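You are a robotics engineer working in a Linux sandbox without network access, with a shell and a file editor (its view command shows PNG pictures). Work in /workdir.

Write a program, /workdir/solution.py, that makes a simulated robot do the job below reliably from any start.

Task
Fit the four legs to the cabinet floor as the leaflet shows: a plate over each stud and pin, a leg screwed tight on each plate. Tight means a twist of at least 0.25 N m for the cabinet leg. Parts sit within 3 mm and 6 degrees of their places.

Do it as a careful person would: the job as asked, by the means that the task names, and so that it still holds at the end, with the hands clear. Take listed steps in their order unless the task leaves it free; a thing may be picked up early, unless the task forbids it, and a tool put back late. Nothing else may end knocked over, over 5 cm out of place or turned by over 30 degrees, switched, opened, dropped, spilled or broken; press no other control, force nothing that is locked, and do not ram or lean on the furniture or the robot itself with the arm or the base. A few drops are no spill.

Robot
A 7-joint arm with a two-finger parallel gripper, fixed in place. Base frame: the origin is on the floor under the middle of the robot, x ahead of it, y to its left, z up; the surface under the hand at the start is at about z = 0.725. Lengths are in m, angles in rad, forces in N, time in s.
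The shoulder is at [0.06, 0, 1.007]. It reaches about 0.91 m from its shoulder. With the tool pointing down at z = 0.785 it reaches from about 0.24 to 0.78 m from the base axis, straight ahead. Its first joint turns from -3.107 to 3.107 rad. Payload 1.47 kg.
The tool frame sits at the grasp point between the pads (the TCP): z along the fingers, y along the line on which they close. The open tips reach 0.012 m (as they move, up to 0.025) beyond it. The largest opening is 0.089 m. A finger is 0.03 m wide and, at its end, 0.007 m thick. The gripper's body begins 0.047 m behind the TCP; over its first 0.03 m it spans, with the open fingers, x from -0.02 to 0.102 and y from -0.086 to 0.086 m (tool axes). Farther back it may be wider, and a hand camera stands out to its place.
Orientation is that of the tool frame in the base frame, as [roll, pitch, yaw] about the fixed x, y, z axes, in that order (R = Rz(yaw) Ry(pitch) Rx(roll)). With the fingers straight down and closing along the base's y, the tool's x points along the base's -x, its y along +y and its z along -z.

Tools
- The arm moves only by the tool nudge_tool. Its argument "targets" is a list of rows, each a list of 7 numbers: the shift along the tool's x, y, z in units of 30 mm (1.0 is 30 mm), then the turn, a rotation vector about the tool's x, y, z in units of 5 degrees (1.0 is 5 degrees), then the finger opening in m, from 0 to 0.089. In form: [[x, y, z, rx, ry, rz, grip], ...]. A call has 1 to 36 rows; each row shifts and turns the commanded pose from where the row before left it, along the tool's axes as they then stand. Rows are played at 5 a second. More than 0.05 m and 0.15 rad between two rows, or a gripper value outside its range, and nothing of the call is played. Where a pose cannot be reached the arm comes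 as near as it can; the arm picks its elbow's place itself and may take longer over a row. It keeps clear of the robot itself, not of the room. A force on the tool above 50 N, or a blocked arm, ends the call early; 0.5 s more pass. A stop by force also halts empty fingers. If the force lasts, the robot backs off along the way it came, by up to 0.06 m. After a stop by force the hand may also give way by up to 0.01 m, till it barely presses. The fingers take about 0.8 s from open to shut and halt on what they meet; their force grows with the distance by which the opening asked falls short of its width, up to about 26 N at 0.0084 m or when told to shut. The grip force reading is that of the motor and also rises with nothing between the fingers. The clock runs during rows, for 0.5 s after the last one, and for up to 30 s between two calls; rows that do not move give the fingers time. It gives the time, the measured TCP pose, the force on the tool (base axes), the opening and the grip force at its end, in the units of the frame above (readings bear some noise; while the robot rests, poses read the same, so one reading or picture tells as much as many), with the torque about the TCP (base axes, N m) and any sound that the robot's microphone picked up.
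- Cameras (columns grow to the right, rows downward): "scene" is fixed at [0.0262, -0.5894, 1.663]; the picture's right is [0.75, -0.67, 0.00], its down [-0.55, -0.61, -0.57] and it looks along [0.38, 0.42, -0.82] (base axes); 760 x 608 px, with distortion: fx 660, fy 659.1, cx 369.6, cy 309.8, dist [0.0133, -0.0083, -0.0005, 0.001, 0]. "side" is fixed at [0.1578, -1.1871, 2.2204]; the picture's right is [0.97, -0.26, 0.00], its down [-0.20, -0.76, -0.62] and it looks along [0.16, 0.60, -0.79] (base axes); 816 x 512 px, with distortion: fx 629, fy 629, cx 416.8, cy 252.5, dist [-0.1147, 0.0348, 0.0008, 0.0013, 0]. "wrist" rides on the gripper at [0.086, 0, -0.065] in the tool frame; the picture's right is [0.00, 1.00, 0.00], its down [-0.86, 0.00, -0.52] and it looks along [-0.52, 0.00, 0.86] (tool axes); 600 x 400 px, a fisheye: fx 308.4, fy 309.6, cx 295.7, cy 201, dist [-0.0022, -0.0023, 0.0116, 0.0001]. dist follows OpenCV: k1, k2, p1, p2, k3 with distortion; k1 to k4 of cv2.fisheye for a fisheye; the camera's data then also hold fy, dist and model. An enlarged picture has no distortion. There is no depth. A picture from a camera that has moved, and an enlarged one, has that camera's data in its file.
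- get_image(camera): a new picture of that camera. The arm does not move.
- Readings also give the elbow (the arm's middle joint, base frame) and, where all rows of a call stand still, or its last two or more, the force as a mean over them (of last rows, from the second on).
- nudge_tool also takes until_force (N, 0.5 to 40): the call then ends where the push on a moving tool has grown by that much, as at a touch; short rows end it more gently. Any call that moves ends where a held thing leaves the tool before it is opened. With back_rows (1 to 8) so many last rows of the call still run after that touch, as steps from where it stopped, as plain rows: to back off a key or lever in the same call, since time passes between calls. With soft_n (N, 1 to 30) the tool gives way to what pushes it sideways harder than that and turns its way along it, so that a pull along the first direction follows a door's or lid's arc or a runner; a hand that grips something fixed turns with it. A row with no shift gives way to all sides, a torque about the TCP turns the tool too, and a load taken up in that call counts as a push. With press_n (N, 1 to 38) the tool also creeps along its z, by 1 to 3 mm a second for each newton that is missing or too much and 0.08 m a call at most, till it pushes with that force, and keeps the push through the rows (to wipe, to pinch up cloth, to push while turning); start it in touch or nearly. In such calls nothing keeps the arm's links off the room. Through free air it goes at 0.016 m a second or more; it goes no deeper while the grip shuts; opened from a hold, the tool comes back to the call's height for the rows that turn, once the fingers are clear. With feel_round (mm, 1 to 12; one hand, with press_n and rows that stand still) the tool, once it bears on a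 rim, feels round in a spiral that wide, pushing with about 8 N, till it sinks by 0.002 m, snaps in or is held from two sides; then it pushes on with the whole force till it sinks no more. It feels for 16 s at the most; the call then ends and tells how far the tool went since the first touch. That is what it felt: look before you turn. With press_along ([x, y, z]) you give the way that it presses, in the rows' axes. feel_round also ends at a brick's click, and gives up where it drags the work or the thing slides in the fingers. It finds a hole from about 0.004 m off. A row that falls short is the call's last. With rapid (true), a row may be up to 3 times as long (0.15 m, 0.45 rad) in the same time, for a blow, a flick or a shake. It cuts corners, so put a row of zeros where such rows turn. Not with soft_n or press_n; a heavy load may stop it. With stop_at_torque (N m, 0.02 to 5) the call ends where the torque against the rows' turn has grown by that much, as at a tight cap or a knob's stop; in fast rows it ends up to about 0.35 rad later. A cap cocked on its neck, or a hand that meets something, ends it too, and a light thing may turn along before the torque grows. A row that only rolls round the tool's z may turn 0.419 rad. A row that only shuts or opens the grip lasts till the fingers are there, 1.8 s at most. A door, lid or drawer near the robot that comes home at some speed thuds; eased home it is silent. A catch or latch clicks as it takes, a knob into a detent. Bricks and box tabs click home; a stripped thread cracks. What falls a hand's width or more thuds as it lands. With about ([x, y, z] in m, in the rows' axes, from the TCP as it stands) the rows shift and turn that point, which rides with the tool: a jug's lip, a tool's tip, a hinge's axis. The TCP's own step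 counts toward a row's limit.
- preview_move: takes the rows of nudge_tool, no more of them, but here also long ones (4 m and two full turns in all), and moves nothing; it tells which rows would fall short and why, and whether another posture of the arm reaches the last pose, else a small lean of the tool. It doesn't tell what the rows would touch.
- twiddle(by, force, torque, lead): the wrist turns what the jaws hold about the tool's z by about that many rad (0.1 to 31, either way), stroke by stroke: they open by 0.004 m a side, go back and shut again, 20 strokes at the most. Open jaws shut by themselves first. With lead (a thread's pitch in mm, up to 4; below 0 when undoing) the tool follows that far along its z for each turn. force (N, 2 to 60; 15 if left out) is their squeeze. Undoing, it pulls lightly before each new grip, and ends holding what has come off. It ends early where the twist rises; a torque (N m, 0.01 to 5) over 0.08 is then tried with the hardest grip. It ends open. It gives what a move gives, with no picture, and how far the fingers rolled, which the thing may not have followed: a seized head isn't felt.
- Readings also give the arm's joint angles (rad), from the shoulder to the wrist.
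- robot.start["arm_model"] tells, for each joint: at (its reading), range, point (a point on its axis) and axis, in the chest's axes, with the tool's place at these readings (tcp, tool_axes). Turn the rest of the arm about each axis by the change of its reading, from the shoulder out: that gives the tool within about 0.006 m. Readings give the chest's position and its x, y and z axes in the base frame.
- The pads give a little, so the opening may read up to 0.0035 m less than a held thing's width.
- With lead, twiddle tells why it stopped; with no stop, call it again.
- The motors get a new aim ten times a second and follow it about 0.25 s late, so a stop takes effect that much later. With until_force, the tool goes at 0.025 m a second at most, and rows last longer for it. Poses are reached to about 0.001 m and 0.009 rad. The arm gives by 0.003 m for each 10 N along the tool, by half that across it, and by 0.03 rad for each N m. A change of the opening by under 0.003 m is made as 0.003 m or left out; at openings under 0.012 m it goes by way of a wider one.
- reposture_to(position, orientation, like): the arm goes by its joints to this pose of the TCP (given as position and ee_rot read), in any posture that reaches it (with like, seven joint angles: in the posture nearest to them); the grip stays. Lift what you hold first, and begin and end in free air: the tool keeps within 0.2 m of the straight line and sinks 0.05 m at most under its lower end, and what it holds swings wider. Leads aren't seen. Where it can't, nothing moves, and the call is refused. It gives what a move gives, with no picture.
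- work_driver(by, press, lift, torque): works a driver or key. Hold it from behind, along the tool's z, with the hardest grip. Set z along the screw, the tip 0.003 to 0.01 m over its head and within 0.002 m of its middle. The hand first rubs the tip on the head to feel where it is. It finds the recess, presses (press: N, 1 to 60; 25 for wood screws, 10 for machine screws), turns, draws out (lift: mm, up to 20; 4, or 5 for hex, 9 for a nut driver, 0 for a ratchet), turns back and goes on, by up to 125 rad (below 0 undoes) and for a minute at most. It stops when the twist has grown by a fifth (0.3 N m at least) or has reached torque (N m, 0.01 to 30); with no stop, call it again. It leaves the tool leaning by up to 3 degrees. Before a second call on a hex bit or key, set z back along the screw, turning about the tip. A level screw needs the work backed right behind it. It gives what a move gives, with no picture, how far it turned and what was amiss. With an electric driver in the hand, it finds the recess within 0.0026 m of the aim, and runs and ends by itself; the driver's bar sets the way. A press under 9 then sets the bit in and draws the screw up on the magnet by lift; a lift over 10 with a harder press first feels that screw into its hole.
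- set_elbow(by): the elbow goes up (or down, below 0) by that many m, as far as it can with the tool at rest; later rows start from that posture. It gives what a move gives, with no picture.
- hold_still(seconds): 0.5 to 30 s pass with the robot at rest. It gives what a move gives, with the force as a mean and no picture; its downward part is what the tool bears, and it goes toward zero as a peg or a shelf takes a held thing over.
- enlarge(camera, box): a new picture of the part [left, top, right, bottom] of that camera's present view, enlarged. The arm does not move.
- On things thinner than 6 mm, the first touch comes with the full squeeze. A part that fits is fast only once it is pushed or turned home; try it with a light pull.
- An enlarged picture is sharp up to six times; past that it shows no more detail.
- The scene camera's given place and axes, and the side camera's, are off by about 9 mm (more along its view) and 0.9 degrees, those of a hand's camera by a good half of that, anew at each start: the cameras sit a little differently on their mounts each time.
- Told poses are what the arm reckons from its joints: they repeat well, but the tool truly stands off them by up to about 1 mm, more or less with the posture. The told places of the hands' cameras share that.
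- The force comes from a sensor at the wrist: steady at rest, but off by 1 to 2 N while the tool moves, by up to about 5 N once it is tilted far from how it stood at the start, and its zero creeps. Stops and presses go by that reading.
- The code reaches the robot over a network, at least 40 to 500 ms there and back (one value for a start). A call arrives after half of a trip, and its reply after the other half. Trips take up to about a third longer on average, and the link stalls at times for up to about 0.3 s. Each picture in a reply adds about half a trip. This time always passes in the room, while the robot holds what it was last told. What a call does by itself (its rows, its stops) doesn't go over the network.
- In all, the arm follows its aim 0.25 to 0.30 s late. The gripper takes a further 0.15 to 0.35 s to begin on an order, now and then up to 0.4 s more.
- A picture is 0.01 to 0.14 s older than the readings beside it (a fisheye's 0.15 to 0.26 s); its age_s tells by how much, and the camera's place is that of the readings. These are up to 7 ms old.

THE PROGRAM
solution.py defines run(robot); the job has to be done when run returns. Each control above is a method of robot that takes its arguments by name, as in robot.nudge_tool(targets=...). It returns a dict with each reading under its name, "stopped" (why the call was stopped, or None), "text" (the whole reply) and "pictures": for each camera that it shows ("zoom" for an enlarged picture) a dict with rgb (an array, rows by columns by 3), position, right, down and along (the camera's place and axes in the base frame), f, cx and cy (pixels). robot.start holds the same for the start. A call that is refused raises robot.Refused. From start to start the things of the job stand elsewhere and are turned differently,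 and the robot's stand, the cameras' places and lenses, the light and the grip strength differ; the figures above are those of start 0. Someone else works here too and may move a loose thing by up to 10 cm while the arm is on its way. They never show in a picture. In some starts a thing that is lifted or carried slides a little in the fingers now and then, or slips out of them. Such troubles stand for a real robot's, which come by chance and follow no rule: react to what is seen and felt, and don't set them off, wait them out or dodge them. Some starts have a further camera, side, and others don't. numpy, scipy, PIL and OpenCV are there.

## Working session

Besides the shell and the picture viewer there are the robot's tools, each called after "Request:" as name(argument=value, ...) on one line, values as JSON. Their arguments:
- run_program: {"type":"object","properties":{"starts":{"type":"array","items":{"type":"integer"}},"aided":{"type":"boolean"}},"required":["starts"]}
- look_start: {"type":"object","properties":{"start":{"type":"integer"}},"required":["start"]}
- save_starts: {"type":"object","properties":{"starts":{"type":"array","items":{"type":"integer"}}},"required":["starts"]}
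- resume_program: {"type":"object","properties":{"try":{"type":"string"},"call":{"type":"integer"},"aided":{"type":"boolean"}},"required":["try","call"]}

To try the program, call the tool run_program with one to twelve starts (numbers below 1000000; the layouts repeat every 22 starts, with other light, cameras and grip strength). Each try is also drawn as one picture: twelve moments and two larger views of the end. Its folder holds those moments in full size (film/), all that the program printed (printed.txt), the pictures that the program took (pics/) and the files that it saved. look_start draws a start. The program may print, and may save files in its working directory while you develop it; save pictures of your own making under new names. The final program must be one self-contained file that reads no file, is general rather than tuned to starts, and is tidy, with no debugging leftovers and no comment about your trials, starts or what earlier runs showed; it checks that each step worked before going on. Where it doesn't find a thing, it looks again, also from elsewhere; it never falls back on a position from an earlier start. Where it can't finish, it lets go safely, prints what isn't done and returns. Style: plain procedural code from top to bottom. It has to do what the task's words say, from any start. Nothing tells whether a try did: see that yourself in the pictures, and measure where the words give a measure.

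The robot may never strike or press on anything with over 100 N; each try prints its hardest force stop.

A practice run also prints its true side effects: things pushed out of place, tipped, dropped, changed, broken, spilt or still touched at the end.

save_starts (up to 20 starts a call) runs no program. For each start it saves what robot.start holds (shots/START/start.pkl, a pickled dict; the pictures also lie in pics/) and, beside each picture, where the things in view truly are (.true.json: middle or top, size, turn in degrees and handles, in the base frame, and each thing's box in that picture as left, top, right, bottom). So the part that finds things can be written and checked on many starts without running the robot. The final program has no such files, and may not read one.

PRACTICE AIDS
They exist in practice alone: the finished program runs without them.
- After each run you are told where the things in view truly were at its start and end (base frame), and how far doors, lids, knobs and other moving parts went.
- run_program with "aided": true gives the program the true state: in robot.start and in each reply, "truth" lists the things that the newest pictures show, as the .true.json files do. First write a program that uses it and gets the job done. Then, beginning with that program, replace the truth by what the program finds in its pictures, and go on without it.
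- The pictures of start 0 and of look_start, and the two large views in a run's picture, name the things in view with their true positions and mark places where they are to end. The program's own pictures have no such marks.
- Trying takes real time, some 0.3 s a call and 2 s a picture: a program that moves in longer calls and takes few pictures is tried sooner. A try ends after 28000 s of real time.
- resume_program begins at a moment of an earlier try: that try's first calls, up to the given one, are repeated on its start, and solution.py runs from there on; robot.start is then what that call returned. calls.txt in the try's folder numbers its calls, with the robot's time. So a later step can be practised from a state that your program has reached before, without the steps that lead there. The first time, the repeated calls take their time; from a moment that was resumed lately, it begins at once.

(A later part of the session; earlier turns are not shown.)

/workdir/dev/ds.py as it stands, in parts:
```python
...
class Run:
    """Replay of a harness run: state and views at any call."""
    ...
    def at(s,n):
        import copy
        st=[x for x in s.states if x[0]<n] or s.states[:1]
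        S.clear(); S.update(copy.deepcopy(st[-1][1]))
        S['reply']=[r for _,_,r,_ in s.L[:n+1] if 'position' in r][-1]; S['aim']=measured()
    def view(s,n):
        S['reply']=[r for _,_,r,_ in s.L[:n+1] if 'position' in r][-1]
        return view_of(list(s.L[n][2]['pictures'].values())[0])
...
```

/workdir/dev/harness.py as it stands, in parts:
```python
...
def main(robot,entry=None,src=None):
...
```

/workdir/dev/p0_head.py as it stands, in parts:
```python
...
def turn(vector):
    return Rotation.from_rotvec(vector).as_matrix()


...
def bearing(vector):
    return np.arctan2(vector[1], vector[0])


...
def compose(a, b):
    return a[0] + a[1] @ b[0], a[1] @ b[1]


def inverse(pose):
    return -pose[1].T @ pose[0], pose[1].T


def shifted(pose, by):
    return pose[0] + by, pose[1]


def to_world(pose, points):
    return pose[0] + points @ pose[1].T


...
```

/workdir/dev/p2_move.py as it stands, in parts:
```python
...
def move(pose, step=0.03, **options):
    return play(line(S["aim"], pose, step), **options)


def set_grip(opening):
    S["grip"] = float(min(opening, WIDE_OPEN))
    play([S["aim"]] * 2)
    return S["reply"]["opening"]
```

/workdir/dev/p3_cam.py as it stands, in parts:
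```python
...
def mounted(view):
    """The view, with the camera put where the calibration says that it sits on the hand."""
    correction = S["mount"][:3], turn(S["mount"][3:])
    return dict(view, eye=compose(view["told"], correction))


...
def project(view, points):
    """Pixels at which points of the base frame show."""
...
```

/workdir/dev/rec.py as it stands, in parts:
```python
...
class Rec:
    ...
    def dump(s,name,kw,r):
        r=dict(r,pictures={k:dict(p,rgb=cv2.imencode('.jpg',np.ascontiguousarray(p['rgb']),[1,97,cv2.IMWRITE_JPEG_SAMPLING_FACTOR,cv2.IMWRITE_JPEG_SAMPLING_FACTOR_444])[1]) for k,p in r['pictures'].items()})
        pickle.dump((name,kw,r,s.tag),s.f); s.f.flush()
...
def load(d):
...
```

```bash
cd /workdir; for s in 2 4 5 10 12; do echo "== $s"; grep -B3 "slipped" runs/008_start$s/notes.txt | cut -c1-260;  grep -A22 "slipped" runs/008_start$s/notes.txt | grep -v '  #' | cut -c1-200; done
```

```text
== 2
  #182 nudge_t target=2 t=334.2 p=[0.5744, -0.3841, 0.8079] F=[-0.5, -0.2, -1.1] o=0.0541 q=[-0.4, 0.8, -0.3, 1.4, 0.3, 1.0, 1.8]   (1s)
[182 484s] > mount
  #183 nudge_t target=36 t=336.6 p=[0.5776, -0.3571, 0.8102] F=[-0.3, -0.1, -0.3] o=0.0115 q=[-0.5, 0.7, -0.2, 1.5, 0.2, 1.0, 1.2] stopped in row 8: the held thing left the tool; the commanded pose is now the measured one  (2s)
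[183 487s] PRINT a plate slipped out of the fingers; looking again
--
  #437 nudge_t target=2 t=1200.3 p=[0.3715, -0.4674, 0.8176] F=[-0.6, 1.5, 0.3] o=0.0467 q=[-1.4, 0.9, 0.3, 1.3, 0.4, 1.5, -2.3]   (2s)
[437 1696s] > set_down
  #438 nudge_t target=32 t=1201.0 p=[0.3714, -0.4674, 0.8181] F=[-0.3, 1.4, 0.4] o=0.0 q=[-1.4, 0.9, 0.3, 1.3, 0.4, 1.5, -2.3] stopped in row 1: the held thing left the tool; the commanded pose is now the measured one  (1s)
[438 1697s] PRINT a leg slipped out of the fingers; looking again
[183 487s] PRINT a plate slipped out of the fingers; looking again
[183 487s] > get_clear
[193 515s] survey panel [520.9  23.1 743. ] rv[ 0.  -0.  89.3] leaflet [767.5 -25.  725. ] rv[ 0.   0.  -5.2]
      plate [ 580.9 -354.5  731. ] ax[34.6 93.8  0. ] s0.63
      leg [ 598.9 -269.8  748.8] ax[ 96.9 -24.5   3.6] s0.72
      leg [ 399.6 -431.6  748.8] ax[ 61.5 -78.8   3.6] s0.68
      leg [706.3 112.8 748.8] ax[ 2.1 99.9  3.6] s0.67
      leg [536.4 349.3 748.8] ax[-22.6  97.3   3.6] s0.62 cpu6.6
[193 516s] next_move plate [ 580.9 -354.5  731. ] ax[34.6 93.8  0. ] s0.63 -> station 2 [ 590.4 -167.9  743. ] costs 0.4 1.4 w0.054 o0.078 z[   0.    0. -100.] cpu0.2
[193 516s] > take
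[195 526s] look_at_part plate [ 581.8 -356.   731. ] ax[34.1 94.  -0. ] s0.80 found 0.84 cpu0.1
--
[438 1697s] PRINT a leg slipped out of the fingers; looking again
[438 1697s] > get_clear
[449 1726s] survey panel [519.3  24.4 743. ] rv[ 0.  -0.  89.2] leaflet [767.5 -25.  725. ] rv[ 0.   0.  -5.2]
      leg [ 394.9 -421.5  748.8] ax[-52.4 -85.1   3.6] s0.68 cpu5.0
[449 1728s] next_move leg [ 394.9 -421.5  748.8] ax[-52.4 -85.1   3.6] s0.68 -> upright  [ 394.9 -421.5  725. ] costs 0.5 0.4 w0.05 o0.074 z[ 35.7  58.  -73.2] cpu1.2
[449 1728s] > take
[451 1735s] look_at_part leg [ 395.6 -422.2  748.8] ax[-52.2 -85.2   3.6] s0.62 found 0.69 cpu0.1
[453 1739s] lower left 0.4 xy [-0.4  0.2] F[-0.6, 1.3, 0.8] cpu0.0
== 4
  #85 nudge_t target=2 t=161.0 p=[0.7408, 0.1555, 0.8093] F=[0.2, 0.4, -1.1] o=0.0535 q=[0.1, 1.0, 0.2, 0.9, -0.2, 1.2, -2.8]   (2s)
[85 241s] > mount
  #86 nudge_t target=36 t=167.0 p=[0.675, 0.1889, 0.8122] F=[0.1, 0.4, 0.2] o=0.0157 q=[0.4, 0.8, -0.2, 1.4, 0.1, 1.0, -0.8] stopped in row 27: the held thing left the tool; the commanded pose is now the measured on  (10s)
[86 250s] PRINT a plate slipped out of the fingers; looking again
[86 250s] PRINT a plate slipped out of the fingers; looking again
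[86 250s] > get_clear
[97 278s] survey panel [502.  -15.2 743. ] rv[-0.   0.  87.9] leaflet [ 742.5 -140.   725. ] rv[0. 0. 0.]
      plate [680.5 180.6 731. ] ax[-31.2 -95.   -0. ] s0.74
      plate [478.4 429.9 731. ] ax[-90.8  41.9   0. ] s0.63
      leg [606.8 341.8 748.8] ax[-10.   99.4   3.6] s0.71
      leg [498.5 295.8 748.8] ax[95.6 29.2  3.6] s0.70
      leg [ 466.8 -466.   748.8] ax[ 29.8 -95.4   3.6] s0.64
      leg [ 704.1 -469.8  748.8] ax[ 93.4 -35.5   3.6] s0.56 cpu7.3
[97 279s] next_move plate [680.5 180.6 731. ] ax[-31.2 -95.   -0. ] s0.74 -> station 1 [580.8 172.1 743. ] costs 0.3 0.8 w0.054 o0.078 z[   0.   -0. -100.] cpu0.2
[97 279s] > take
== 5
[278 1323s] lower left 0.2 xy [0.6 0.1] F[-0.4, -0.2, 1.0] cpu0.0
  #279 nudge_t target=2 t=988.6 p=[0.5793, 0.3854, 0.8199] F=[-0.4, 0.3, 0.8] o=0.0491 q=[0.7, 0.8, -0.0, 1.4, 0.0, 1.0, 1.1]   (2s)
  #280 nudge_t target=3 t=990.5 p=[0.5799, 0.3851, 0.8791] F=[-0.5, -0.2, 0.6] o=0.0068 q=[0.7, 0.7, -0.0, 1.3, 0.0, 1.1, 1.1] stopped in row 3: the held thing left the tool; the commanded pose is now the measured one  (2s)
[280 1327s] PRINT a leg slipped out of the fingers; looking again
[280 1327s] PRINT a leg slipped out of the fingers; looking again
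[280 1327s] > get_clear
[291 1354s] survey panel [559.  -91.8 743. ] rv[ 0.   0.  91.7] leaflet [ 760. -145.  725.] rv[0.  0.  5.2]
      leg [565.9 316.6 748.8] ax[-28.  -95.9   3.6] s0.72 cpu5.6
[291 1356s] next_move leg [565.9 316.6 748.8] ax[-28.  -95.9   3.6] s0.72 -> upright  [565.9 316.6 725. ] costs 1.3 0.6 w0.05 o0.074 z[ 16.  55. -82.] cpu1.2
[291 1356s] > take
[294 1371s] look_at_part leg [565.8 315.9 748.8] ax[-28.1 -95.9   3.6] s0.74 found 0.81 cpu0.1
== 10
  #30 nudge_t target=2 t=77.7 p=[0.369, -0.3464, 0.8112] F=[-0.2, 0.3, -0.1] o=0.0539 q=[-0.4, 0.3, -0.5, 2.3, 0.2, 0.7, -1.2]   (2s)
[30 118s] > mount
  #31 nudge_t target=10 t=79.5 p=[0.3686, -0.3261, 0.8128] F=[-0.2, 0.0, -0.2] o=0.0 q=[-0.4, 0.2, -0.4, 2.3, 0.2, 0.7, -1.6] stopped in row 4: the held thing left the tool; the commanded pose is now the measured one  (3s)
[31 121s] PRINT a plate slipped out of the fingers; looking again
[31 121s] PRINT a plate slipped out of the fingers; looking again
[31 121s] > get_clear
[42 155s] survey panel [449.5 -36.9 743. ] rv[-0.  -0.  87.4] leaflet [632.5 -77.5 725. ] rv[ 0.   0.  -3.4]
      plate [ 354.  -344.1  731. ] ax[-91.7 -39.9   0. ] s0.83
      plate [ 475. -383.  731.] ax[98.6 16.5  0. ] s0.77
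      plate [339.9 284.  731. ] ax[-95.5  29.5   0. ] s0.74
      plate [653.6 252.7 731. ] ax[-99.7   7.9   0. ] s0.67
      leg [552.4 332.9 748.8] ax[-42.5 -90.4   3.6] s0.72
      leg [ 604.  -472.   748.8] ax[60.3 79.7  3.6] s0.70
      leg [717.9 412.1 748.8] ax[99.6 -8.   3.6] s0.68
      leg [ 359.  -530.4  748.8] ax[14.4 98.9  3.6] s0.65 cpu7.1
[42 155s] next_move plate [ 354.  -344.1  731. ] ax[-91.7 -39.9   0. ] s0.83 -> station 3 [ 369.  -223.5  743. ] costs 0.2 0.8 w0.054 o0.078 z[  -0.    0. -100.] cpu0.2
== 12
[52 160s] lower left -1.4 xy [ 1.1 -0.2] F[-0.1, 0.0, -0.1] cpu0.0
  #53 nudge_t target=2 t=113.1 p=[0.626, -0.406, 0.7485] F=[0.2, -0.1, 0.2] o=0.0541 q=[-0.5, 1.1, -0.2, 1.0, 0.2, 1.1, 1.9]   (3s)
  #54 nudge_t target=3 t=114.8 p=[0.6255, -0.4051, 0.8078] F=[0.2, -0.1, -0.2] o=0.0172 q=[-0.5, 1.0, -0.2, 1.0, 0.2, 1.2, 1.9] stopped in row 3: the held thing left the tool; the commanded pose is now the measured one  (2s)
[54 165s] PRINT a plate slipped out of the fingers; looking again
--
  #209 nudge_t target=3 t=528.8 p=[0.6355, 0.4067, 0.8193] F=[0.0, 0.6, 0.7] o=0.0502 q=[0.9, 1.0, -0.2, 1.2, -0.7, 1.1, 1.9]   (2s)
[209 704s] > set_down
  #210 nudge_t target=14 t=531.7 p=[0.5714, 0.3273, 0.8651] F=[-0.1, 0.2, 1.5] o=0.0 q=[0.3, 0.7, 0.2, 1.3, 0.2, 1.3, 1.4] stopped in row 11: the held thing left the tool; the commanded pose is now the measured on  (3s)
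[210 707s] PRINT a leg slipped out of the fingers; looking again
[54 165s] PRINT a plate slipped out of the fingers; looking again
[54 165s] > get_clear
[64 195s] survey panel [642.3 -64.5 743. ] rv[-0.   0.  91.4] leaflet [810.    7.5 725. ] rv[ 0.   0.  -1.7]
      plate [486.1 263.1 731. ] ax[-99.2 -12.9  -0. ] s0.64
      plate [ 632.1 -400.3  731. ] ax[88.5 46.6 -0. ] s0.57
      plate [ 687.3 -559.   731. ] ax[-99.6   9.3  -0. ] s0.53
      leg [518.  381.3 748.8] ax[-95.5 -29.3   3.6] s0.61
      leg [672.  380.  748.8] ax[-78.8  61.5   3.6] s0.55
      leg [ 518.1 -531.1  748.8] ax[-91.6  40.1   3.6] s0.50
      leg [ 511.3 -406.9  748.8] ax[ 71.3 -70.    3.6] s0.46 cpu7.5
[64 196s] next_move plate [ 632.1 -400.3  731. ] ax[88.5 46.6 -0. ] s0.57 -> station 3 [ 575.  -256.3  743. ] costs 0.3 1.0 w0.054 o0.078 z[   0.   -0. -100.] cpu0.2
[64 196s] > take
--
[210 707s] PRINT a leg slipped out of the fingers; looking again
[210 707s] > get_clear
[220 730s] survey panel [640.3 -61.6 743. ] rv[ 0.  -0.  90.9] leaflet [810.  10. 725.] rv[ 0.   0.  -1.7]
      leg [477.8 345.3 748.8] ax[-95.8 -28.6   3.6] s0.68
      leg [ 516.9 -529.9  748.8] ax[-91.4  40.4   3.6] s0.59
      leg [510.8 408.5 748.8] ax[-97.2 -23.3   3.6] s0.54 cpu6.2
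[220 731s] next_move leg [477.8 345.3 748.8] ax[-95.8 -28.6   3.6] s0.68 -> upright  [507.8 315.3 725. ] costs 1.9 0.7 w0.05 o0.074 z[ 60.1  37.  -70.8] cpu1.1
[220 731s] > take
[222 741s] look_at_part leg [480.2 343.1 748.8] ax[-95.8 -28.3   3.6] s0.75 found 0.80 cpu0.1
```

```bash
cd /workdir; p(){ echo "== $1 $2"; sed -n "/#$2 /,/#$3 /p" runs/008_start$1/notes.txt | grep -v '  #'| cut -c1-230; }; grep -B2 -A1 '#144 ' runs/008_start2/notes.txt | cut -c1-220; p 2 151 183; p 6 237 252;  sed -n "/#503 /,/#530 /p" runs/008_start4/notes.txt | cut -c1-200
```

```text
[143 378s] next_move plate [ 717.2 -348.6  731. ] ax[-32.2  94.7   0. ] s0.65 -> lying  [ 583.8 -356.4  725. ] costs 0.7 0.9 w0.054 o0.078 z[ 11.  -32.4 -94. ] cpu0.6
[143 378s] > take
  #144 nudge_t target=23 t=253.6 p=[0.7226, -0.3623, 0.8433] F=[0.1, -1.4, 0.0] o=0.0774 q=[-0.2, 1.0, -0.4, 1.0, 0.1, 0.9, 0.8]   (6s)
  #145 get_image  (1s)
== 2 151
[161 429s] survey panel [520.8  23.  743. ] rv[ 0.  -0.  89.1] leaflet [767.5 -25.  725. ] rv[ 0.   0.  -5.2]
      plate [ 738.8 -405.2  731. ] ax[-22.4  97.5   0. ] s0.67
      leg [ 598.9 -269.9  748.8] ax[ 97.  -24.1   3.6] s0.74
      leg [ 399.7 -431.4  748.8] ax[ 61.5 -78.7   3.6] s0.71
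      leg [706.7 112.9 748.8] ax[ 2.1 99.9  3.6] s0.65
      leg [536.5 349.5 748.8] ax[-22.7  97.3   3.6] s0.64 cpu6.7
[161 430s] next_move plate [ 738.8 -405.2  731. ] ax[-22.4  97.5   0. ] s0.67 -> lying  [ 575.4 -382.9  725. ] costs 1.3 1.2 w0.054 o0.078 z[ 28.8 -44.5 -84.8] cpu0.6
[161 430s] > take
[163 441s] look_at_part plate [ 741.3 -406.7  731. ] ax[-22.7  97.4   0. ] s0.89 found 0.91 cpu0.1
[165 445s] lower left -0.6 xy [ 0.4 -1.3] F[0.1, -1.8, 0.3] cpu0.0
[166 447s] lower left -1.3 xy [ 0.3 -1.4] F[0.2, -1.9, 0.3] cpu0.0
[168 453s] > set_down
[170 459s] look_in_hand True [-13.7   0.6  25.8] x[-79.  -33.8 -51.2] z[ 54.4   0.  -83.9] found 0.87 reading [1.  1.5 0.3] cpu0.1
[172 466s] lower left -1.0 xy [ 0.8 -0.6] F[0.6, -1.7, -0.5] cpu0.0
[173 470s] lower left 3.9 xy [ 1.5 -1.1] F[0.1, -1.6, 0.7] cpu0.0
[175 475s] next_move plate [ 588.8 -375.2  731. ] ax[86.6 50.   0. ] s1.00 -> station 2 [ 589.9 -168.1  743. ] costs 0.1 1.4 w0.054 o0.078 z[   0.    0. -100.] cpu0.2
[175 475s] > take
[177 477s] look_at_part plate [ 588.7 -377.1  731. ] ax[86.6 50.  -0. ] s0.81 found 0.86 cpu0.1
[179 480s] lower left -0.5 xy [ 0.8 -0.7] F[-0.3, -0.4, -0.2] cpu0.0
[180 481s] lower left -0.7 xy [ 0.4 -0.6] F[-0.3, -0.5, -0.2] cpu0.0
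[182 484s] > mount
== 6 237
[244 1003s] survey panel [516.6  -0.9 743. ] rv[-0.   0.  92.3] leaflet [710.  -42.5 725. ] rv[0.  0.  1.7]
      leg [659.3 506.5 748.8] ax[99.8  5.   3.6] s0.66
      leg [ 588.6 -410.6  748.8] ax[ 97.6 -21.6   3.6] s0.65 cpu5.5
[244 1007s] next_move leg [ 588.6 -410.6  748.8] ax[ 97.6 -21.6   3.6] s0.65 -> lying  [ 583.5 -453.9  747. ] costs 1.3 0.4 w0.035 o0.059 z[  3.5  -0.8 -99.9] cpu2.1
[244 1007s] > take
[246 1020s] look_at_part leg [ 587.1 -406.8  748.8] ax[ 97.7 -21.    3.6] s0.80 found 0.86 cpu0.1
[248 1024s] lower left -0.5 xy [-0.8 -0.1] F[0.2, 0.0, -0.4] cpu0.0
[249 1026s] lower left 0.3 xy [-0.2 -0.5] F[-0.3, -0.5, -0.7] cpu0.0
[251 1030s] > set_down
  #503 nudge_t target=2 t=805.0 p=[0.3729, 0.1835, 0.9139] F=[-0.3, -1.4, -10.9] o=0.0493 q=[0.3, -0.3, 0.2, 2.5, 0.1, 0.9, 0.5]   (3s)
[503 1162s] > put_back
[503 1162s] > set_down
  #504 nudge_t target=7 t=807.3 p=[0.4625, 0.1236, 0.8947] F=[-0.8, 0.2, 0.5] o=0.0487 q=[0.2, -0.1, 0.1, 2.3, 0.0, 0.9, -0.2]   (5s)
  #505 enlarge box=[160, 100, 432, 371] (1s)
[505 1168s] look_in_hand True [-13.3  -0.6  94.4] x[-99.   -2.9 -13.7] z[ 13.7   0.1 -99.1] found 0.85 reading [-0.4 -0.5 -0.1] cpu0.1
  #506 nudge_t target=1 t=808.3 p=[0.4624, 0.124, 0.8986] F=[-1.1, 0.2, 0.4] o=0.0487 q=[0.2, -0.2, 0.1, 2.5, 0.1, 0.7, -0.3]   (1s)
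  #507 nudge_t target=11,until_=6 t=811.2 p=[0.4622, 0.1234, 0.8437] F=[-0.9, 0.0, 0.6] o=0.0487 q=[0.2, -0.0, 0.1, 2.5, 0.1, 0.5, -0.3]   (4s)
[507 1174s] lower left -0.7 xy [-0.1 -0.9] F[-0.9, 0.0, 0.6] cpu0.0
  #508 nudge_t target=12,until_=3 t=812.8 p=[0.4624, 0.1236, 0.8416] F=[-0.9, 0.0, 1.6] o=0.0487 q=[0.2, -0.0, 0.1, 2.5, 0.1, 0.5, -0.3] stopped in row 5: the force on the tool changed by as much as w
[508 1177s] lower left 8.2 xy [ 0.1 -0.7] F[-0.9, 0.0, 1.6] cpu0.0
  #509 nudge_t target=2 t=814.2 p=[0.4624, 0.1236, 0.8416] F=[-0.6, 0.0, 1.5] o=0.07 q=[0.2, -0.0, 0.1, 2.5, 0.1, 0.5, -0.3]   (2s)
  #510 nudge_t target=3 t=815.5 p=[0.4622, 0.1231, 0.9317] F=[-0.3, 0.1, 1.3] o=0.07 q=[0.2, -0.2, 0.1, 2.4, 0.1, 0.8, -0.3]   (1s)
  #511 nudge_t target=1 t=816.3 p=[0.4617, 0.1237, 0.9317] F=[-0.9, 0.0, 1.3] o=0.07 q=[0.2, -0.2, 0.1, 2.4, 0.1, 0.8, -0.3]   (1s)
  #512 nudge_t target=2 t=817.9 p=[0.4617, 0.1237, 0.9317] F=[-0.7, 0.2, 1.3] o=0.0888 q=[0.2, -0.2, 0.1, 2.4, 0.1, 0.8, -0.3]   (2s)
  #513 nudge_t target=10 t=820.5 p=[0.3945, 0.3446, 1.0938] F=[-0.5, -0.2, 1.2] o=0.0888 q=[0.5, -0.4, 0.3, 2.3, 0.2, 0.7, -0.1]   (2s)
  #514 get_image  (1s)
  #515 nudge_t target=9 t=823.1 p=[0.5224, 0.1279, 1.0939] F=[-0.6, 0.0, 1.1] o=0.0888 q=[0.2, -0.4, 0.1, 2.3, 0.1, 0.7, -0.0]   (3s)
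  #516 get_image  (1s)
  #517 nudge_t target=9 t=825.8 p=[0.5229, -0.1289, 1.0947] F=[-0.5, 0.5, 1.1] o=0.0888 q=[-0.1, -0.4, -0.1, 2.3, -0.1, 0.7, 0.1]   (2s)
  #518 get_image  (1s)
  #519 nudge_t target=9 t=828.5 p=[0.394, -0.3453, 1.0954] F=[-0.9, -0.1, 1.0] o=0.0888 q=[-0.4, -0.4, -0.3, 2.3, -0.2, 0.7, 0.2]   (3s)
  #520 get_image  (1s)
[520 1203s] survey panel [478.9 -19.9 743. ] rv[-0.   0.  94.3] leaflet [ 740.  -137.5  725. ] rv[0. 0. 0.]
      leg [464.2 123.6 793. ] ax[  0.   0. 100.] s0.79
      leg [606.5 341.7 748.8] ax[-10.   99.4   3.6] s0.72
      leg [ 465.9 -465.6  748.8] ax[ 29.7 -95.4   3.6] s0.64
      leg [ 702.7 -469.7  748.8] ax[ 93.1 -36.3   3.6] s0.62 cpu6.3
[520 1204s] next_move leg [464.2 123.6 793. ] ax[  0.   0. 100.] s0.79 -> station 0 [392.7 164.1 755. ] costs 0.2 0.6 w0.05 o0.074 z[  -0.   -0. -100.] cpu0.9
[520 1204s] > take
  #521 nudge_t target=17 t=839.7 p=[0.4642, 0.1236, 0.9269] F=[-0.5, -0.2, 1.0] o=0.0739 q=[0.0, -0.1, 0.3, 2.3, 0.0, 1.0, 0.6]   (10s)
  #522 get_image  (1s)
[522 1215s] look_at_part leg [462.1 125.5 793. ] ax[ -0.   0. 100.] s0.71 found 0.76 cpu0.1
  #523 nudge_t target=2 t=841.0 p=[0.4616, 0.1251, 0.8967] F=[-0.8, 0.1, 1.4] o=0.0739 q=[0.0, -0.1, 0.3, 2.3, 0.0, 0.9, 0.6]   (1s)
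  #524 nudge_t target=10,until_=7 t=843.6 p=[0.4616, 0.1246, 0.8487] F=[-0.7, 0.3, 1.0] o=0.0739 q=[0.0, 0.0, 0.3, 2.4, -0.0, 0.7, 0.6]   (2s)
[524 1218s] lower left -0.8 xy [-0.5 -0.9] F[-0.7, 0.3, 1.0] cpu0.0
  #525 nudge_t target=5,until_=7 t=845.2 p=[0.4622, 0.1252, 0.8369] F=[-0.8, 0.0, 0.9] o=0.0739 q=[0.0, 0.1, 0.3, 2.4, -0.0, 0.7, 0.6]   (1s)
[525 1219s] lower left -0.6 xy [-0.4 -1.2] F[-0.8, 0.0, 0.9] cpu0.0
  #526 nudge_t target=2 t=847.6 p=[0.4623, 0.1256, 0.837] F=[-0.7, 0.1, 1.3] o=0.0493 q=[0.0, 0.1, 0.3, 2.4, -0.0, 0.7, 0.6]   (4s)
  #527 nudge_t target=2 t=848.6 p=[0.4616, 0.1254, 0.8971] F=[-0.7, 0.3, 0.5] o=0.0493 q=[0.0, -0.1, 0.3, 2.3, 0.0, 0.9, 0.6]   (1s)
[527 1224s] > mount
  #528 nudge_t target=10 t=851.3 p=[0.354, 0.119, 0.8837] F=[-0.8, 0.3, 0.3] o=0.0487 q=[0.2, -0.4, 0.2, 2.7, 0.1, 0.9, -0.5]   (3s)
  #529 enlarge box=[197, 0, 379, 182] (1s)
[529 1228s] see_seat [389.6 166.2 755. ] rv[-0.   0.  94.4] {'plate': np.float64(0.52), 'station': np.float64(0.6), 'stud': np.float64(0.74)} cpu0.1
  #530 nudge_t target=2 t=852.7 p=[0.3891, 0.1653, 0.8812] F=[-0.9, -0.1, 0.4] o=0.0487 q=[0.2, -0.2, 0.2, 2.5, 0.1, 0.8, -0.4]   (2s)
```

```bash
cd /workdir; sed -n "/#181 /,/#197 /p" runs/008_start0/notes.txt | cut -c1-220; sed -n 186,194p runs/008_start0/calls.txt | cut -c1-200; ls runs/008_start0; du -sh runs; df -h /workdir | tail -1
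```

```text
  #181 enlarge box=[213, 0, 400, 187] (1s)
[181 532s] see_seat [408.6 199.5 755. ] rv[-0.  -0.  89.7] {'plate': np.float64(0.85), 'station': np.float64(0.62), 'stud': np.float64(0.8)} cpu0.1
  #182 nudge_t target=2 t=414.6 p=[0.4081, 0.199, 0.8818] F=[-0.1, 0.2, -1.2] o=0.0493 q=[0.4, -0.1, 0.1, 2.4, 0.0, 0.8, -1.1]   (2s)
  #183 enlarge box=[168, 108, 440, 380] (1s)
[183 535s] look_in_hand True [-0.1 -0.  93.9] x[-100.    -2.    -0.3] z[   0.3    0.4 -100. ] found 0.91 reading [-0.3  0.1  0. ] cpu0.1
  #184 nudge_t target=1 t=416.5 p=[0.4064, 0.1988, 0.8746] F=[-0.4, 0.4, -1.1] o=0.0493 q=[0.4, -0.1, 0.1, 2.4, 0.0, 0.8, -1.1]   (2s)
  #185 nudge_t target=1 t=417.6 p=[0.4071, 0.1991, 0.8696] F=[-0.1, 0.3, -0.9] o=0.0493 q=[0.4, -0.1, 0.1, 2.4, 0.0, 0.8, -1.1]   (2s)
  #186 nudge_t target=1 t=418.7 p=[0.4089, 0.1989, 0.868] F=[0.2, 0.2, -1.0] o=0.0493 q=[0.4, -0.1, 0.1, 2.4, 0.0, 0.8, -1.1]   (1s)
  #187 nudge_t target=1 t=419.9 p=[0.4076, 0.1998, 0.8679] F=[-0.1, 0.2, -0.9] o=0.0493 q=[0.4, -0.1, 0.1, 2.4, 0.0, 0.8, -1.1]   (1s)
  #188 nudge_t target=1 t=421.0 p=[0.4087, 0.1986, 0.8672] F=[0.1, 0.5, -0.9] o=0.0493 q=[0.4, -0.1, 0.1, 2.4, 0.0, 0.8, -1.1]   (2s)
  #189 nudge_t target=1 t=422.1 p=[0.4075, 0.1995, 0.8662] F=[-0.3, 0.0, -0.9] o=0.0493 q=[0.4, -0.1, 0.1, 2.4, 0.0, 0.8, -1.1]   (2s)
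[189 545s] centre_over part off [-0.5 -0.  17.3] lag [1.2 0.7 0.7] cpu0.0
  #190 nudge_t target=17,until_=7 t=425.7 p=[0.4075, 0.1991, 0.8557] F=[-0.3, 0.0, 0.0] o=0.0493 q=[0.4, -0.1, 0.1, 2.5, 0.0, 0.7, -1.1] stopped in row 13: the force on the tool changed by as much as was asked; the comma
[190 551s] lower left 4.8 xy [-1.8 -0.9] F[-0.3, 0.0, 0.0] cpu0.0
[190 551s] > screw_tight
  #191 twiddle by=31,force=25,torque=0.4,lead=1.5 t=496.1 p=[0.4079, 0.2003, 0.8516] F=[-0.2, 0.3, -0.1] o=0.0728 q=[0.2, -0.0, 0.3, 2.5, 0.0, 0.7, 2.6]  ['fingers rolled: 19.373', 'strokes: 7'] (103s)
  #192 twiddle by=31,force=25,torque=0.4,lead=1.5 t=534.8 p=[0.4076, 0.1999, 0.8508] F=[0.1, 0.5, 0.0] o=0.0724 q=[0.2, -0.0, 0.3, 2.5, 0.0, 0.7, 1.3] the twist at the wrist rose to the torque asked for ['fingers rolled:
  #193 twiddle by=31,force=25,torque=0.4,lead=1.5 t=548.5 p=[0.4066, 0.1996, 0.8508] F=[-0.4, 0.3, -0.5] o=0.0737 q=[0.2, -0.0, 0.3, 2.5, 0.0, 0.7, 1.3] the twist at the wrist rose to the torque asked for ['fingers rolle
  #194 nudge_t target=2 t=549.8 p=[0.4066, 0.1996, 0.8508] F=[-0.3, 0.3, -0.5] o=0.0737 q=[0.2, -0.0, 0.3, 2.5, 0.0, 0.7, 1.3]   (1s)
  #195 nudge_t target=2 t=551.1 p=[0.4062, 0.1999, 0.9009] F=[-0.2, 0.5, -0.4] o=0.0737 q=[0.2, -0.2, 0.3, 2.4, 0.1, 0.9, 1.3]   (1s)
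  #196 nudge_t target=2 t=552.4 p=[0.3822, 0.2245, 0.9006] F=[-0.5, 0.6, -0.5] o=0.0737 q=[0.3, -0.2, 0.3, 2.4, 0.1, 0.9, 1.3]   (1s)
  #197 enlarge box=[163, 0, 441, 278] (1s)
186 418.7 s nudge_tool
187 419.9 s nudge_tool
188 421.0 s nudge_tool
189 422.1 s nudge_tool
190 425.7 s nudge_tool
191 496.1 s twiddle
192 534.8 s twiddle
193 548.5 s twiddle
194 549.8 s nudge_tool
calls.txt
film
film.png
log.pkl
notes.txt
pics
printed.txt
program.py
solution.py
states.pkl
1.2G	runs
/dev/vda        252G  2.6G   79G   4% /
```

```bash
cd /workdir; for s in 0 2 5 6 7 9 10 12; do echo "== $s"; grep -v '  #' runs/008_start$s/notes.txt | grep -B4 -A1 "> screw_tight" | grep "look_in_hand\|lower\|is_seated" | cut -c1-130 | sed 's/^\[[0-9 s]*\] //; s/x\[[^]]*\] //; s/reading.*//; s/F\[.*//; s/cpu.*//' | paste - - -; done
```

```text
== 0
look_in_hand True [-0.1 -0.  93.9] z[   0.3    0.4 -100. ] found 0.91 	lower left 4.8 xy [-1.8 -0.9] 	is_seated True 0.58 
look_in_hand True [-0.2  1.6 93.3] z[   0.1   -1.5 -100. ] found 0.90 	lower left 4.7 xy [ 0.9 -1.6] 	is_seated True 0.64 
look_in_hand True [-1.3  0.5 93.6] z[   0.    -0.2 -100. ] found 0.92 	lower left 4.7 xy [0.5 0.6] 	is_seated True 0.65 
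look_in_hand True [-0.5  1.  94. ] z[   0.7   -0.8 -100. ] found 0.94 	lower left 4.9 xy [-2.5  0.6] 	is_seated True 0.58 
== 2
look_in_hand True [-0.7 -0.2 94.2] z[  -0.2    0.5 -100. ] found 0.91 	lower left 4.2 xy [ 0.2 -0.3] 	is_seated True 0.59 
look_in_hand True [-1.9  0.4 94.2] z[   0.7   -0.2 -100. ] found 0.85 	lower left 4.3 xy [-1.1 -1.8] 	is_seated True 0.62 
look_in_hand True [-1.3  0.6 94.2] z[   0.8   -0.4 -100. ] found 0.89 	lower left 4.1 xy [-0.7 -1.5] 	is_seated True 0.62 
look_in_hand True [-1.7  0.3 94.5] z[   0.8   -0.1 -100. ] found 0.90 	lower left 4.2 xy [-0.8  0.5] 	is_seated True 0.62 
== 5
look_in_hand True [-1.7  0.1 94.3] z[   0.     0.3 -100. ] found 0.91 	lower left 4.3 xy [0.2 1. ] 	is_seated True 0.63 
look_in_hand True [-1.   0.1 94. ] z[   0.5    0.2 -100. ] found 0.92 	lower left 4.2 xy [0.7 0.3] 	is_seated True 0.64 
look_in_hand True [ 0.6  0.1 99.1] z[  -0.     0.1 -100. ] found 0.92 	lower left 4.2 xy [-0.9  0.3] 	is_seated True 0.65 
look_in_hand True [-0.9  0.8 93.7] z[   0.4   -0.6 -100. ] found 0.92 	lower left 4.0 xy [-1.7  0.2] 	is_seated True 0.67 
== 6
look_in_hand True [ 0.3  0.3 92.6] z[  -0.8   -0.5 -100. ] found 0.90 	lower left 5.7 xy [ 0.5 -1.6] 	is_seated True 0.63 
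look_in_hand True [ 0.5 -0.5 92.5] z[  -0.9    0.3 -100. ] found 0.91 	lower left 6.1 xy [-0.1 -1.9] 	is_seated True 0.65 
look_in_hand True [-0.1  0.1 92.3] z[  -0.5   -0.3 -100. ] found 0.92 	lower left 6.1 xy [-0.6 -2.7] 	is_seated True 0.62 
look_in_hand True [ 1.4  0.7 92.1] z[  -0.5   -1.  -100. ] found 0.91 	lower left 5.9 xy [-0.6  0.9] 	is_seated True 0.64 
== 7
look_in_hand True [-1.3 -0.6 94.8] z[  -0.4    0.  -100. ] found 0.92 	lower left 4.1 xy [-1.2  0.7] 	is_seated True 0.64 
look_in_hand True [ 1.4 -0.1 96.3] z[  -1.8   -0.6 -100. ] found 0.86 	lower left 4.2 xy [1.8 0.1] 	is_seated True 0.64 
look_in_hand True [-0.1  0.1 94.6] z[  -0.5   -0.8 -100. ] found 0.86 	lower left 4.2 xy [1.  0.3] 	is_seated True 0.65 
== 9
look_in_hand True [-0.9  0.3 94.9] z[  -0.5   -0.4 -100. ] found 0.85 	lower left 3.9 xy [0.1 0.9] 	is_seated True 0.61 
look_in_hand True [-0.4  0.1 94.8] z[  -0.7   -0.1 -100. ] found 0.91 	lower left 4.1 xy [-0.7  0.3] 	is_seated True 0.62 
look_in_hand True [-1.2  0.1 93.5] z[  -0.5   -0.1 -100. ] found 0.83 	lower left 4.3 xy [-1.1 -2.5] 	is_seated True 0.62 
look_in_hand True [-1.8  0.6 95.5] z[   0.1   -0.7 -100. ] found 0.91 	lower left 3.9 xy [-0.4  0.2] 	is_seated True 0.69 
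== 10
look_in_hand True [-1.   0.2 94.7] z[  -0.2    0.2 -100. ] found 0.91 	lower left 4.1 xy [0.4 1. ] 	is_seated True 0.62 
look_in_hand True [-0.8  0.1 94.4] z[   0.     0.3 -100. ] found 0.92 	lower left 3.9 xy [0.2 0.7] 	is_seated True 0.61 
look_in_hand True [-1.   0.2 94.6] z[  -0.1    0.3 -100. ] found 0.77 	lower left 4.2 xy [ 0.8 -0.1] 	is_seated True 0.64 
look_in_hand True [-1.6  0.  94.6] z[   0.6    0.4 -100. ] found 0.80 	lower left 3.9 xy [-1.9  0.5] 	is_seated True 0.65 
== 12
look_in_hand True [-0.8  0.4 94.9] z[  -0.3    0.5 -100. ] found 0.90 	lower left 4.2 xy [-1.1  0.5] 	is_seated True 0.62 
look_in_hand True [-0.4  1.4 94.4] z[   0.    -0.8 -100. ] found 0.91 	lower left 4.3 xy [-1.  -0.2] 	is_seated True 0.61 
look_in_hand True [-0.4  0.4 94.5] z[   0.4    0.4 -100. ] found 0.92 	lower left 4.3 xy [1.4 0.2] 	is_seated True 0.59 
look_in_hand True [ 0.6  0.3 98.6] z[  -0.7    0.5 -100. ] found 0.91 	lower left 4.3 xy [-0.3  0.2] 	is_seated True 0.58 
```

```bash
cd /workdir; cat > /tmp/c1.py <<'E'
import sys,re,pickle; sys.path.insert(0,'/workdir/dev')
from ds import *
data={}
for s in [0,1,2,3,4,5,6,7,8,9,10,12]:
    R=Run(f'008_start{s}'); R.at(1); mount=S['mount'].copy()
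    n1=int(re.search(r'\[(\d+) \d+s\] calibrate True',R.notes)[1])
    ns=[i for i in range(1,n1+1) if R.L[i][0]=='enlarge'][-6:]
    m=re.findall(r'solve_mount misfit \S+ \[([^]]*)\] rv\[([^]]*)\]',R.notes)[-1]
    pose=np.array(m[0].split(),float)/1000,turn(np.radians(np.array(m[1].split(),float)))
    V=[R.view(n) for n in ns]
    poses=[fit([v],'station',pose,LEVEL+0.005*np.r_[UP,0,0,0],0.001)[0] for v in V]
    strip=lambda v:{k:x for k,x in v.items() if k not in('rgb','shade','tint','colour','free')}
    hands=[]
    for m in re.finditer(r'\[(\d+) \d+s\] look_in_hand True \[([^]]*)\] x\[([^]]*)\] z\[([^]]*)\] found (\S+)',R.notes):
        n=int(m[1]); p=np.array(m[2].split(),float)/1000; x=np.array(m[3].split(),float)/100; z=np.array(m[4].split(),float)/100
        if z[2]>-0.99 or float(m[5])<0.6: continue
        g=[i for i in range(n) if R.L[i][0]=='nudge_tool' and R.L[i][1]['targets'][0][6]==0 and R.L[i-1][0]=='nudge_tool' and R.L[i-1][1]['targets'][0][6]>0][-1]
        if hands and hands[-1]['g']==g: continue
        kind='plate' if p[2]<0.05 else 'leg'
        A=Rotation.from_matrix(np.c_[x,np.cross(z,x),z]).as_matrix()
        v=R.view(n)
        hands.append(dict(g=g,kind=kind,pose=(p,A),view=strip(v),grasp=R.L[g][2]['position'],op=R.L[g][2]['opening']))
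    data[s]=dict(mount=mount,views=[strip(v) for v in V],poses=poses,hands=hands)
    print(s,mount*1000,pose[0][2],len(hands))
pickle.dump(data,open('/tmp/cal.pkl','wb'))
E
export OMP_NUM_THREADS=1 OPENBLAS_NUM_THREADS=1; time python /tmp/c1.py
cat > /tmp/c2.py <<'E'
import sys,re,pickle; sys.path.insert(0,'/workdir/dev')
from ds import *
np.set_printoptions(precision=1)
data=pickle.load(open('/tmp/cal.pkl','rb'))
def solve(d,noise,zs,z0=0.743):
    S['mount']=d['mount'].copy(); views=[mounted(v) for v in d['views']]; poses=d['poses']
    marks = np.array([[0, 0, 0.005], [0, 0, STUD_HEIGHT], [PIN_OFFSET, 0, 0.008]])
    seen = [project(view, to_world(pose, marks)) for view, pose in zip(views, poses)]
    def misfit(values):
        S["mount"] = values[:6]
        points = to_world((values[6:9], turn(UP * values[9])), marks)
        errors = [(project(mounted(view), points) - pixels) * np.linalg.norm(points[0] - view["eye"][0]) / view["f"] for view, pixels in zip(views, seen)]
        priors = np.r_[values[:3] / 0.006, values[3:6] / 0.012, (values[8] - z0) / zs]
        return np.r_[np.ravel(errors) / noise, priors]
    best = least_squares(misfit, np.r_[S["mount"], poses[0][0], bearing(poses[0][1][:, 0])], x_scale=0.001).x
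    return best[:6],best[8]
def cam(m): return compose((CAMERA_PLACE,CAMERA_AXES),(m[:3],turn(m[3:])))
for noise,zs in (0.0002,0.0008),(0.0005,0.0005),(0.0005,0.0001),(0.001,0.0001):
    print(noise,zs); rows=[]
    for s,d in data.items():
        m,z=solve(d,noise,zs); out={'plate':[],'leg':[]}
        for h in d['hands']:
            p=compose(cam(m),compose(inverse(cam(d['mount'])),h['pose']))
            floor=0.725+0.018*(h['kind']=='leg' and h['grasp'][2]>0.83)
            ref=p[0]+(0.09*p[1][:,2] if h['kind']=='leg' else 0)
            out[h['kind']].append(np.r_[ref[:2],p[0][2]-(h['grasp'][2]-floor),p[0][:2]]*1000)
        r=np.r_[np.median(out['plate'],0)[:3],np.median(out['leg'],0) if out['leg'] else [np.nan]*5]; rows.append(r)
        if noise<0.0006 and zs!=0.0005: print('  ',s,f'{z*1000:.1f}',r)
    print('  mean',np.nanmean(rows,0),'sd',np.nanstd(rows,0))
E
python /tmp/c2.py
```

```text
0 [-3.6745 -3.1979  2.3145 -2.7531 -6.1227 -7.746 ] 0.7435 13
1 [ 4.7055  3.0906  4.7994 17.6427  4.0865  3.794 ] 0.7437 7
2 [ 5.1021  5.6855  0.533  -0.0869 -0.765  10.138 ] 0.7422000000000001 10
3 [-3.1534 -3.1847 -5.8109 -3.33    2.1254 -3.5747] 0.7431 2
4 [ -1.3766   3.8227  -0.6443   7.4398   1.7748 -14.275 ] 0.7447999999999999 15
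5 [-1.479   0.5884 -3.4827 -3.1367 -2.0344 -1.8794] 0.7427 8
6 [ 3.3573  1.2147 10.9765 -7.8182  9.8301 -6.9825] 0.7436 8
7 [-5.2625  3.9346  5.2859  7.6558 13.2688 -1.3308] 0.7431 11
8 [-2.9061  5.4235 -2.5283 -5.1639 16.5322  1.6223] 0.7425 9
9 [ 0.4953  5.6254  0.3237 11.4738  1.7999 -5.363 ] 0.7431 13
10 [-1.9783 -1.9462  6.2875  2.9815 -0.16   -0.6798] 0.7427999999999999 9
12 [ 2.1287  2.942   5.9722  2.2132 -7.3705 -2.2108] 0.7423 9
0.0002 0.0008
   0 743.5 [-1.4  0.3 -0.1 -0.7  0.4 -0.8 -1.7  0.8]
   1 743.8 [-2.6 -0.2 -0.9 -2.9 -0.2 -1.6 -1.6  0.1]
   2 742.2 [-1.8  0.2  0.5 -1.1  0.2 -0.1 -1.8  0.3]
   3 743.1 [-1.3  0.1 -1.2  nan  nan  nan  nan  nan]
   4 744.9 [-0.5 -0.4 -2.5 -0.4 -0.4 -3.  -0.5  0. ]
   5 742.7 [-1.4  0.2  0.6 -0.5  0.3 -0.2 -1.   0.1]
   6 743.6 [-1.4 -0.2 -1.3 -0.3 -0.2 -2.1  0.4  0.2]
   7 743.0 [-2.  -0.5  0.5 -1.9 -0.7 -0.4 -1.   0.2]
   8 742.5 [-2.1 -1.3  1.4 -1.7 -1.7  0.5 -1.1 -0.1]
   9 743.1 [-2.5  0.   0.9 -2.1  0.  -0.1 -1.9  0.1]
   10 742.8 [-1.6  0.3  0.6 -1.1  0.4 -0.  -1.   0.2]
   12 742.3 [-1.1  0.7  0.3 -0.4  0.8  0.3 -0.4  0.4]
  mean [-1.6 -0.1 -0.1 -1.2 -0.1 -0.7 -1.   0.2] sd [0.6 0.5 1.1 0.8 0.6 1.1 0.7 0.2]
0.0005 0.0005
  mean [-1.6 -0.  -0.  -1.1 -0.1 -0.6 -1.   0.2] sd [0.6 0.4 0.7 0.8 0.6 0.6 0.7 0.2]
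0.0005 0.0001
   0 743.0 [-1.3  0.3  0.4 -0.6  0.3 -0.3 -1.7  0.7]
   1 743.0 [-2.2 -0.2 -0.1 -2.5 -0.2 -0.8 -1.6  0.1]
   2 743.0 [-2.   0.2 -0.3 -1.3  0.2 -0.9 -1.8  0.2]
   3 743.0 [-1.3  0.2 -1.1  nan  nan  nan  nan  nan]
   4 743.0 [-0.1 -0.4 -0.7  0.2 -0.5 -1.2 -0.6  0. ]
   5 743.0 [-1.5  0.2  0.3 -0.7  0.3 -0.5 -1.   0.1]
   6 743.0 [-1.3 -0.2 -0.8 -0.2 -0.2 -1.5  0.4  0.2]
   7 743.0 [-1.9 -0.4  0.5 -1.8 -0.5 -0.4 -1.   0.2]
   8 743.0 [-2.2 -1.1  0.8 -1.9 -1.5 -0.  -1.1 -0.1]
   9 743.0 [-2.3  0.   1.1 -1.9  0.   0.  -1.9  0.1]
   10 743.0 [-1.7  0.3  0.4 -1.1  0.4 -0.2 -1.   0.2]
   12 743.0 [-1.2  0.6 -0.4 -0.5  0.7 -0.4 -0.4  0.4]
  mean [-1.6 -0.   0.  -1.1 -0.1 -0.6 -1.   0.2] sd [0.6 0.4 0.6 0.8 0.6 0.5 0.7 0.2]
0.001 0.0001
  mean [-1.5  0.  -0.  -1.  -0.  -0.6 -1.   0.2] sd [0.5 0.3 0.7 0.7 0.4 0.5 0.7 0.2]
real	0m12.517s
user	0m10.746s
sys	0m0.435s
```

```bash
cd /workdir; cat >> dev/harness.py <<'E'

def restore(g,robot,run,n):
    """Put S as it was at the last decision before call n of an earlier try."""
    states=[]
    with open(f'/workdir/runs/{run}/states.pkl','rb') as f:
        while True:
            try: states.append(pickle.load(f))
            except (EOFError,pickle.UnpicklingError): break
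    S=g['S']; S.update([x for x in states if x[0]<=n][-1][1]); S.update(robot=robot,reply=robot.start); S['aim']=g['measured']()
    from rec import load
    first=load(f'/workdir/runs/{run}')[0][2]
    robot.start=dict(robot.start,pictures=first['pictures'],arm_model=first['arm_model']); robot.n=n
    return S
E
cat > solution.py <<'E'
import sys; sys.path.insert(0,'/workdir/dev')
import harness, numpy as np
def entry(g,robot):
    S=harness.restore(g,robot,'008_start0',190); globals().update({k:v for k,v in g.items() if k!='run' and not k.startswith('__')})
    S['grip']=0
    def tr(tag):
        r=robot.get_image(camera='wrist')
        print(tag,S['reply']['position'],S['reply']['wrist_force'],S['reply']['opening'],[{k:t[k] for k in t if k in('centre','tilt','yaw')} for t in r['truth'] if t['name']=='cabinet leg' and abs(t['centre'][1]-0.2)<0.05])
    tr('on')
    set_grip(0.062); tr('open')
    robot.hold_still(seconds=3); tr('waited')
    p=S['aim']
    move(shifted(p,0.003*p[1][:,1]*3),0.002); tr('pushed'); move(p); tr('back')
    set_grip(0); tr('shut')
    move(shifted(p,UP*0.02),0.001,until_force=5); tr('lift')
def run(robot): harness.main(robot,entry)
E
```

```text
(no output)
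```

Request:
resume_program(try="008_start0", call=190, aided=true)

```text
start 0: the program ran to its end; ended at 444 s after 13 calls; force stops 0; side effects: legs leg0 is still touched; picture: runs/009_start0/film.png
truly, at the start (base frame, m): cabinet floor panel middle [0.48, 0.01, 0.747], turned -90.0 degrees; leg plate middle [0.651, 0.293, 0.731], turned -1.0 degrees; leg plate middle [0.514, 0.366, 0.731], turned 56.0 degrees; leg plate middle [0.514, -0.316, 0.731], turned -122.0 degrees; leg plate middle [0.712, -0.262, 0.731], turned -133.0 degrees; cabinet leg middle [0.4, 0.436, 0.749], turned 103.0 degrees; cabinet leg middle [0.327, -0.408, 0.749], turned -129.0 degrees; cabinet leg middle [0.501, -0.499, 0.749], turned -101.0 degrees; cabinet leg middle [0.644, 0.422, 0.749], turned 162.0 degrees; leaflet middle [0.793, 0.023, 0.858], turned -88.0 degrees
truly, at the end (base frame, m): cabinet floor panel middle [0.48, 0.01, 0.747], turned -90.0 degrees; leg plate middle [0.552, 0.215, 0.749], turned 90.0 degrees; leg plate middle [0.408, 0.215, 0.749], turned 90.0 degrees; leg plate middle [0.552, -0.196, 0.749], turned -90.0 degrees; leg plate middle [0.408, -0.195, 0.749], turned -90.0 degrees; cabinet leg middle [0.408, 0.2, 0.811], turned 120.0 degrees; cabinet leg middle [0.327, -0.408, 0.749], turned -129.0 degrees; cabinet leg middle [0.501, -0.499, 0.749], turned -101.0 degrees; cabinet leg middle [0.644, 0.422, 0.749], turned 162.0 degrees; leaflet middle [0.793, 0.023, 0.858], turned -88.0 degrees
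[191] on [0.4077, 0.1993, 0.8557] [-0.3, 0.0, 0.0] 0.0493 [{'centre': [0.408, 0.2, 0.811], 'yaw': 120.0, 'tilt': 0}]
[193] open [0.4077, 0.1993, 0.8557] [-0.2, 0.4, -0.1] 0.062 [{'centre': [0.408, 0.2, 0.811], 'yaw': 120.0, 'tilt': 0}]
[195] waited [0.4077, 0.1993, 0.8557] [-0.2, 0.4, -0.1] 0.062 [{'centre': [0.408, 0.2, 0.811], 'yaw': 120.0, 'tilt': 0}]
[197] pushed [0.4151, 0.1998, 0.8552] [-5.5, 0.1, 1.5] 0.0631 [{'centre': [0.408, 0.2, 0.811], 'yaw': 120.0, 'tilt': 0}]
[199] back [0.4077, 0.1999, 0.8553] [-0.1, 0.2, -0.4] 0.062 [{'centre': [0.408, 0.2, 0.811], 'yaw': 120.0, 'tilt': 0}]
[201] shut [0.4077, 0.1998, 0.8555] [-0.2, 0.2, -0.3] 0.0493 [{'centre': [0.408, 0.2, 0.811], 'yaw': 120.0, 'tilt': 0}]
[203] lift [0.4078, 0.1999, 0.8557] [0.0, 0.5, -0.1] 0.0493 [{'centre': [0.408, 0.2, 0.811], 'yaw': 120.0, 'tilt': 0}]
```

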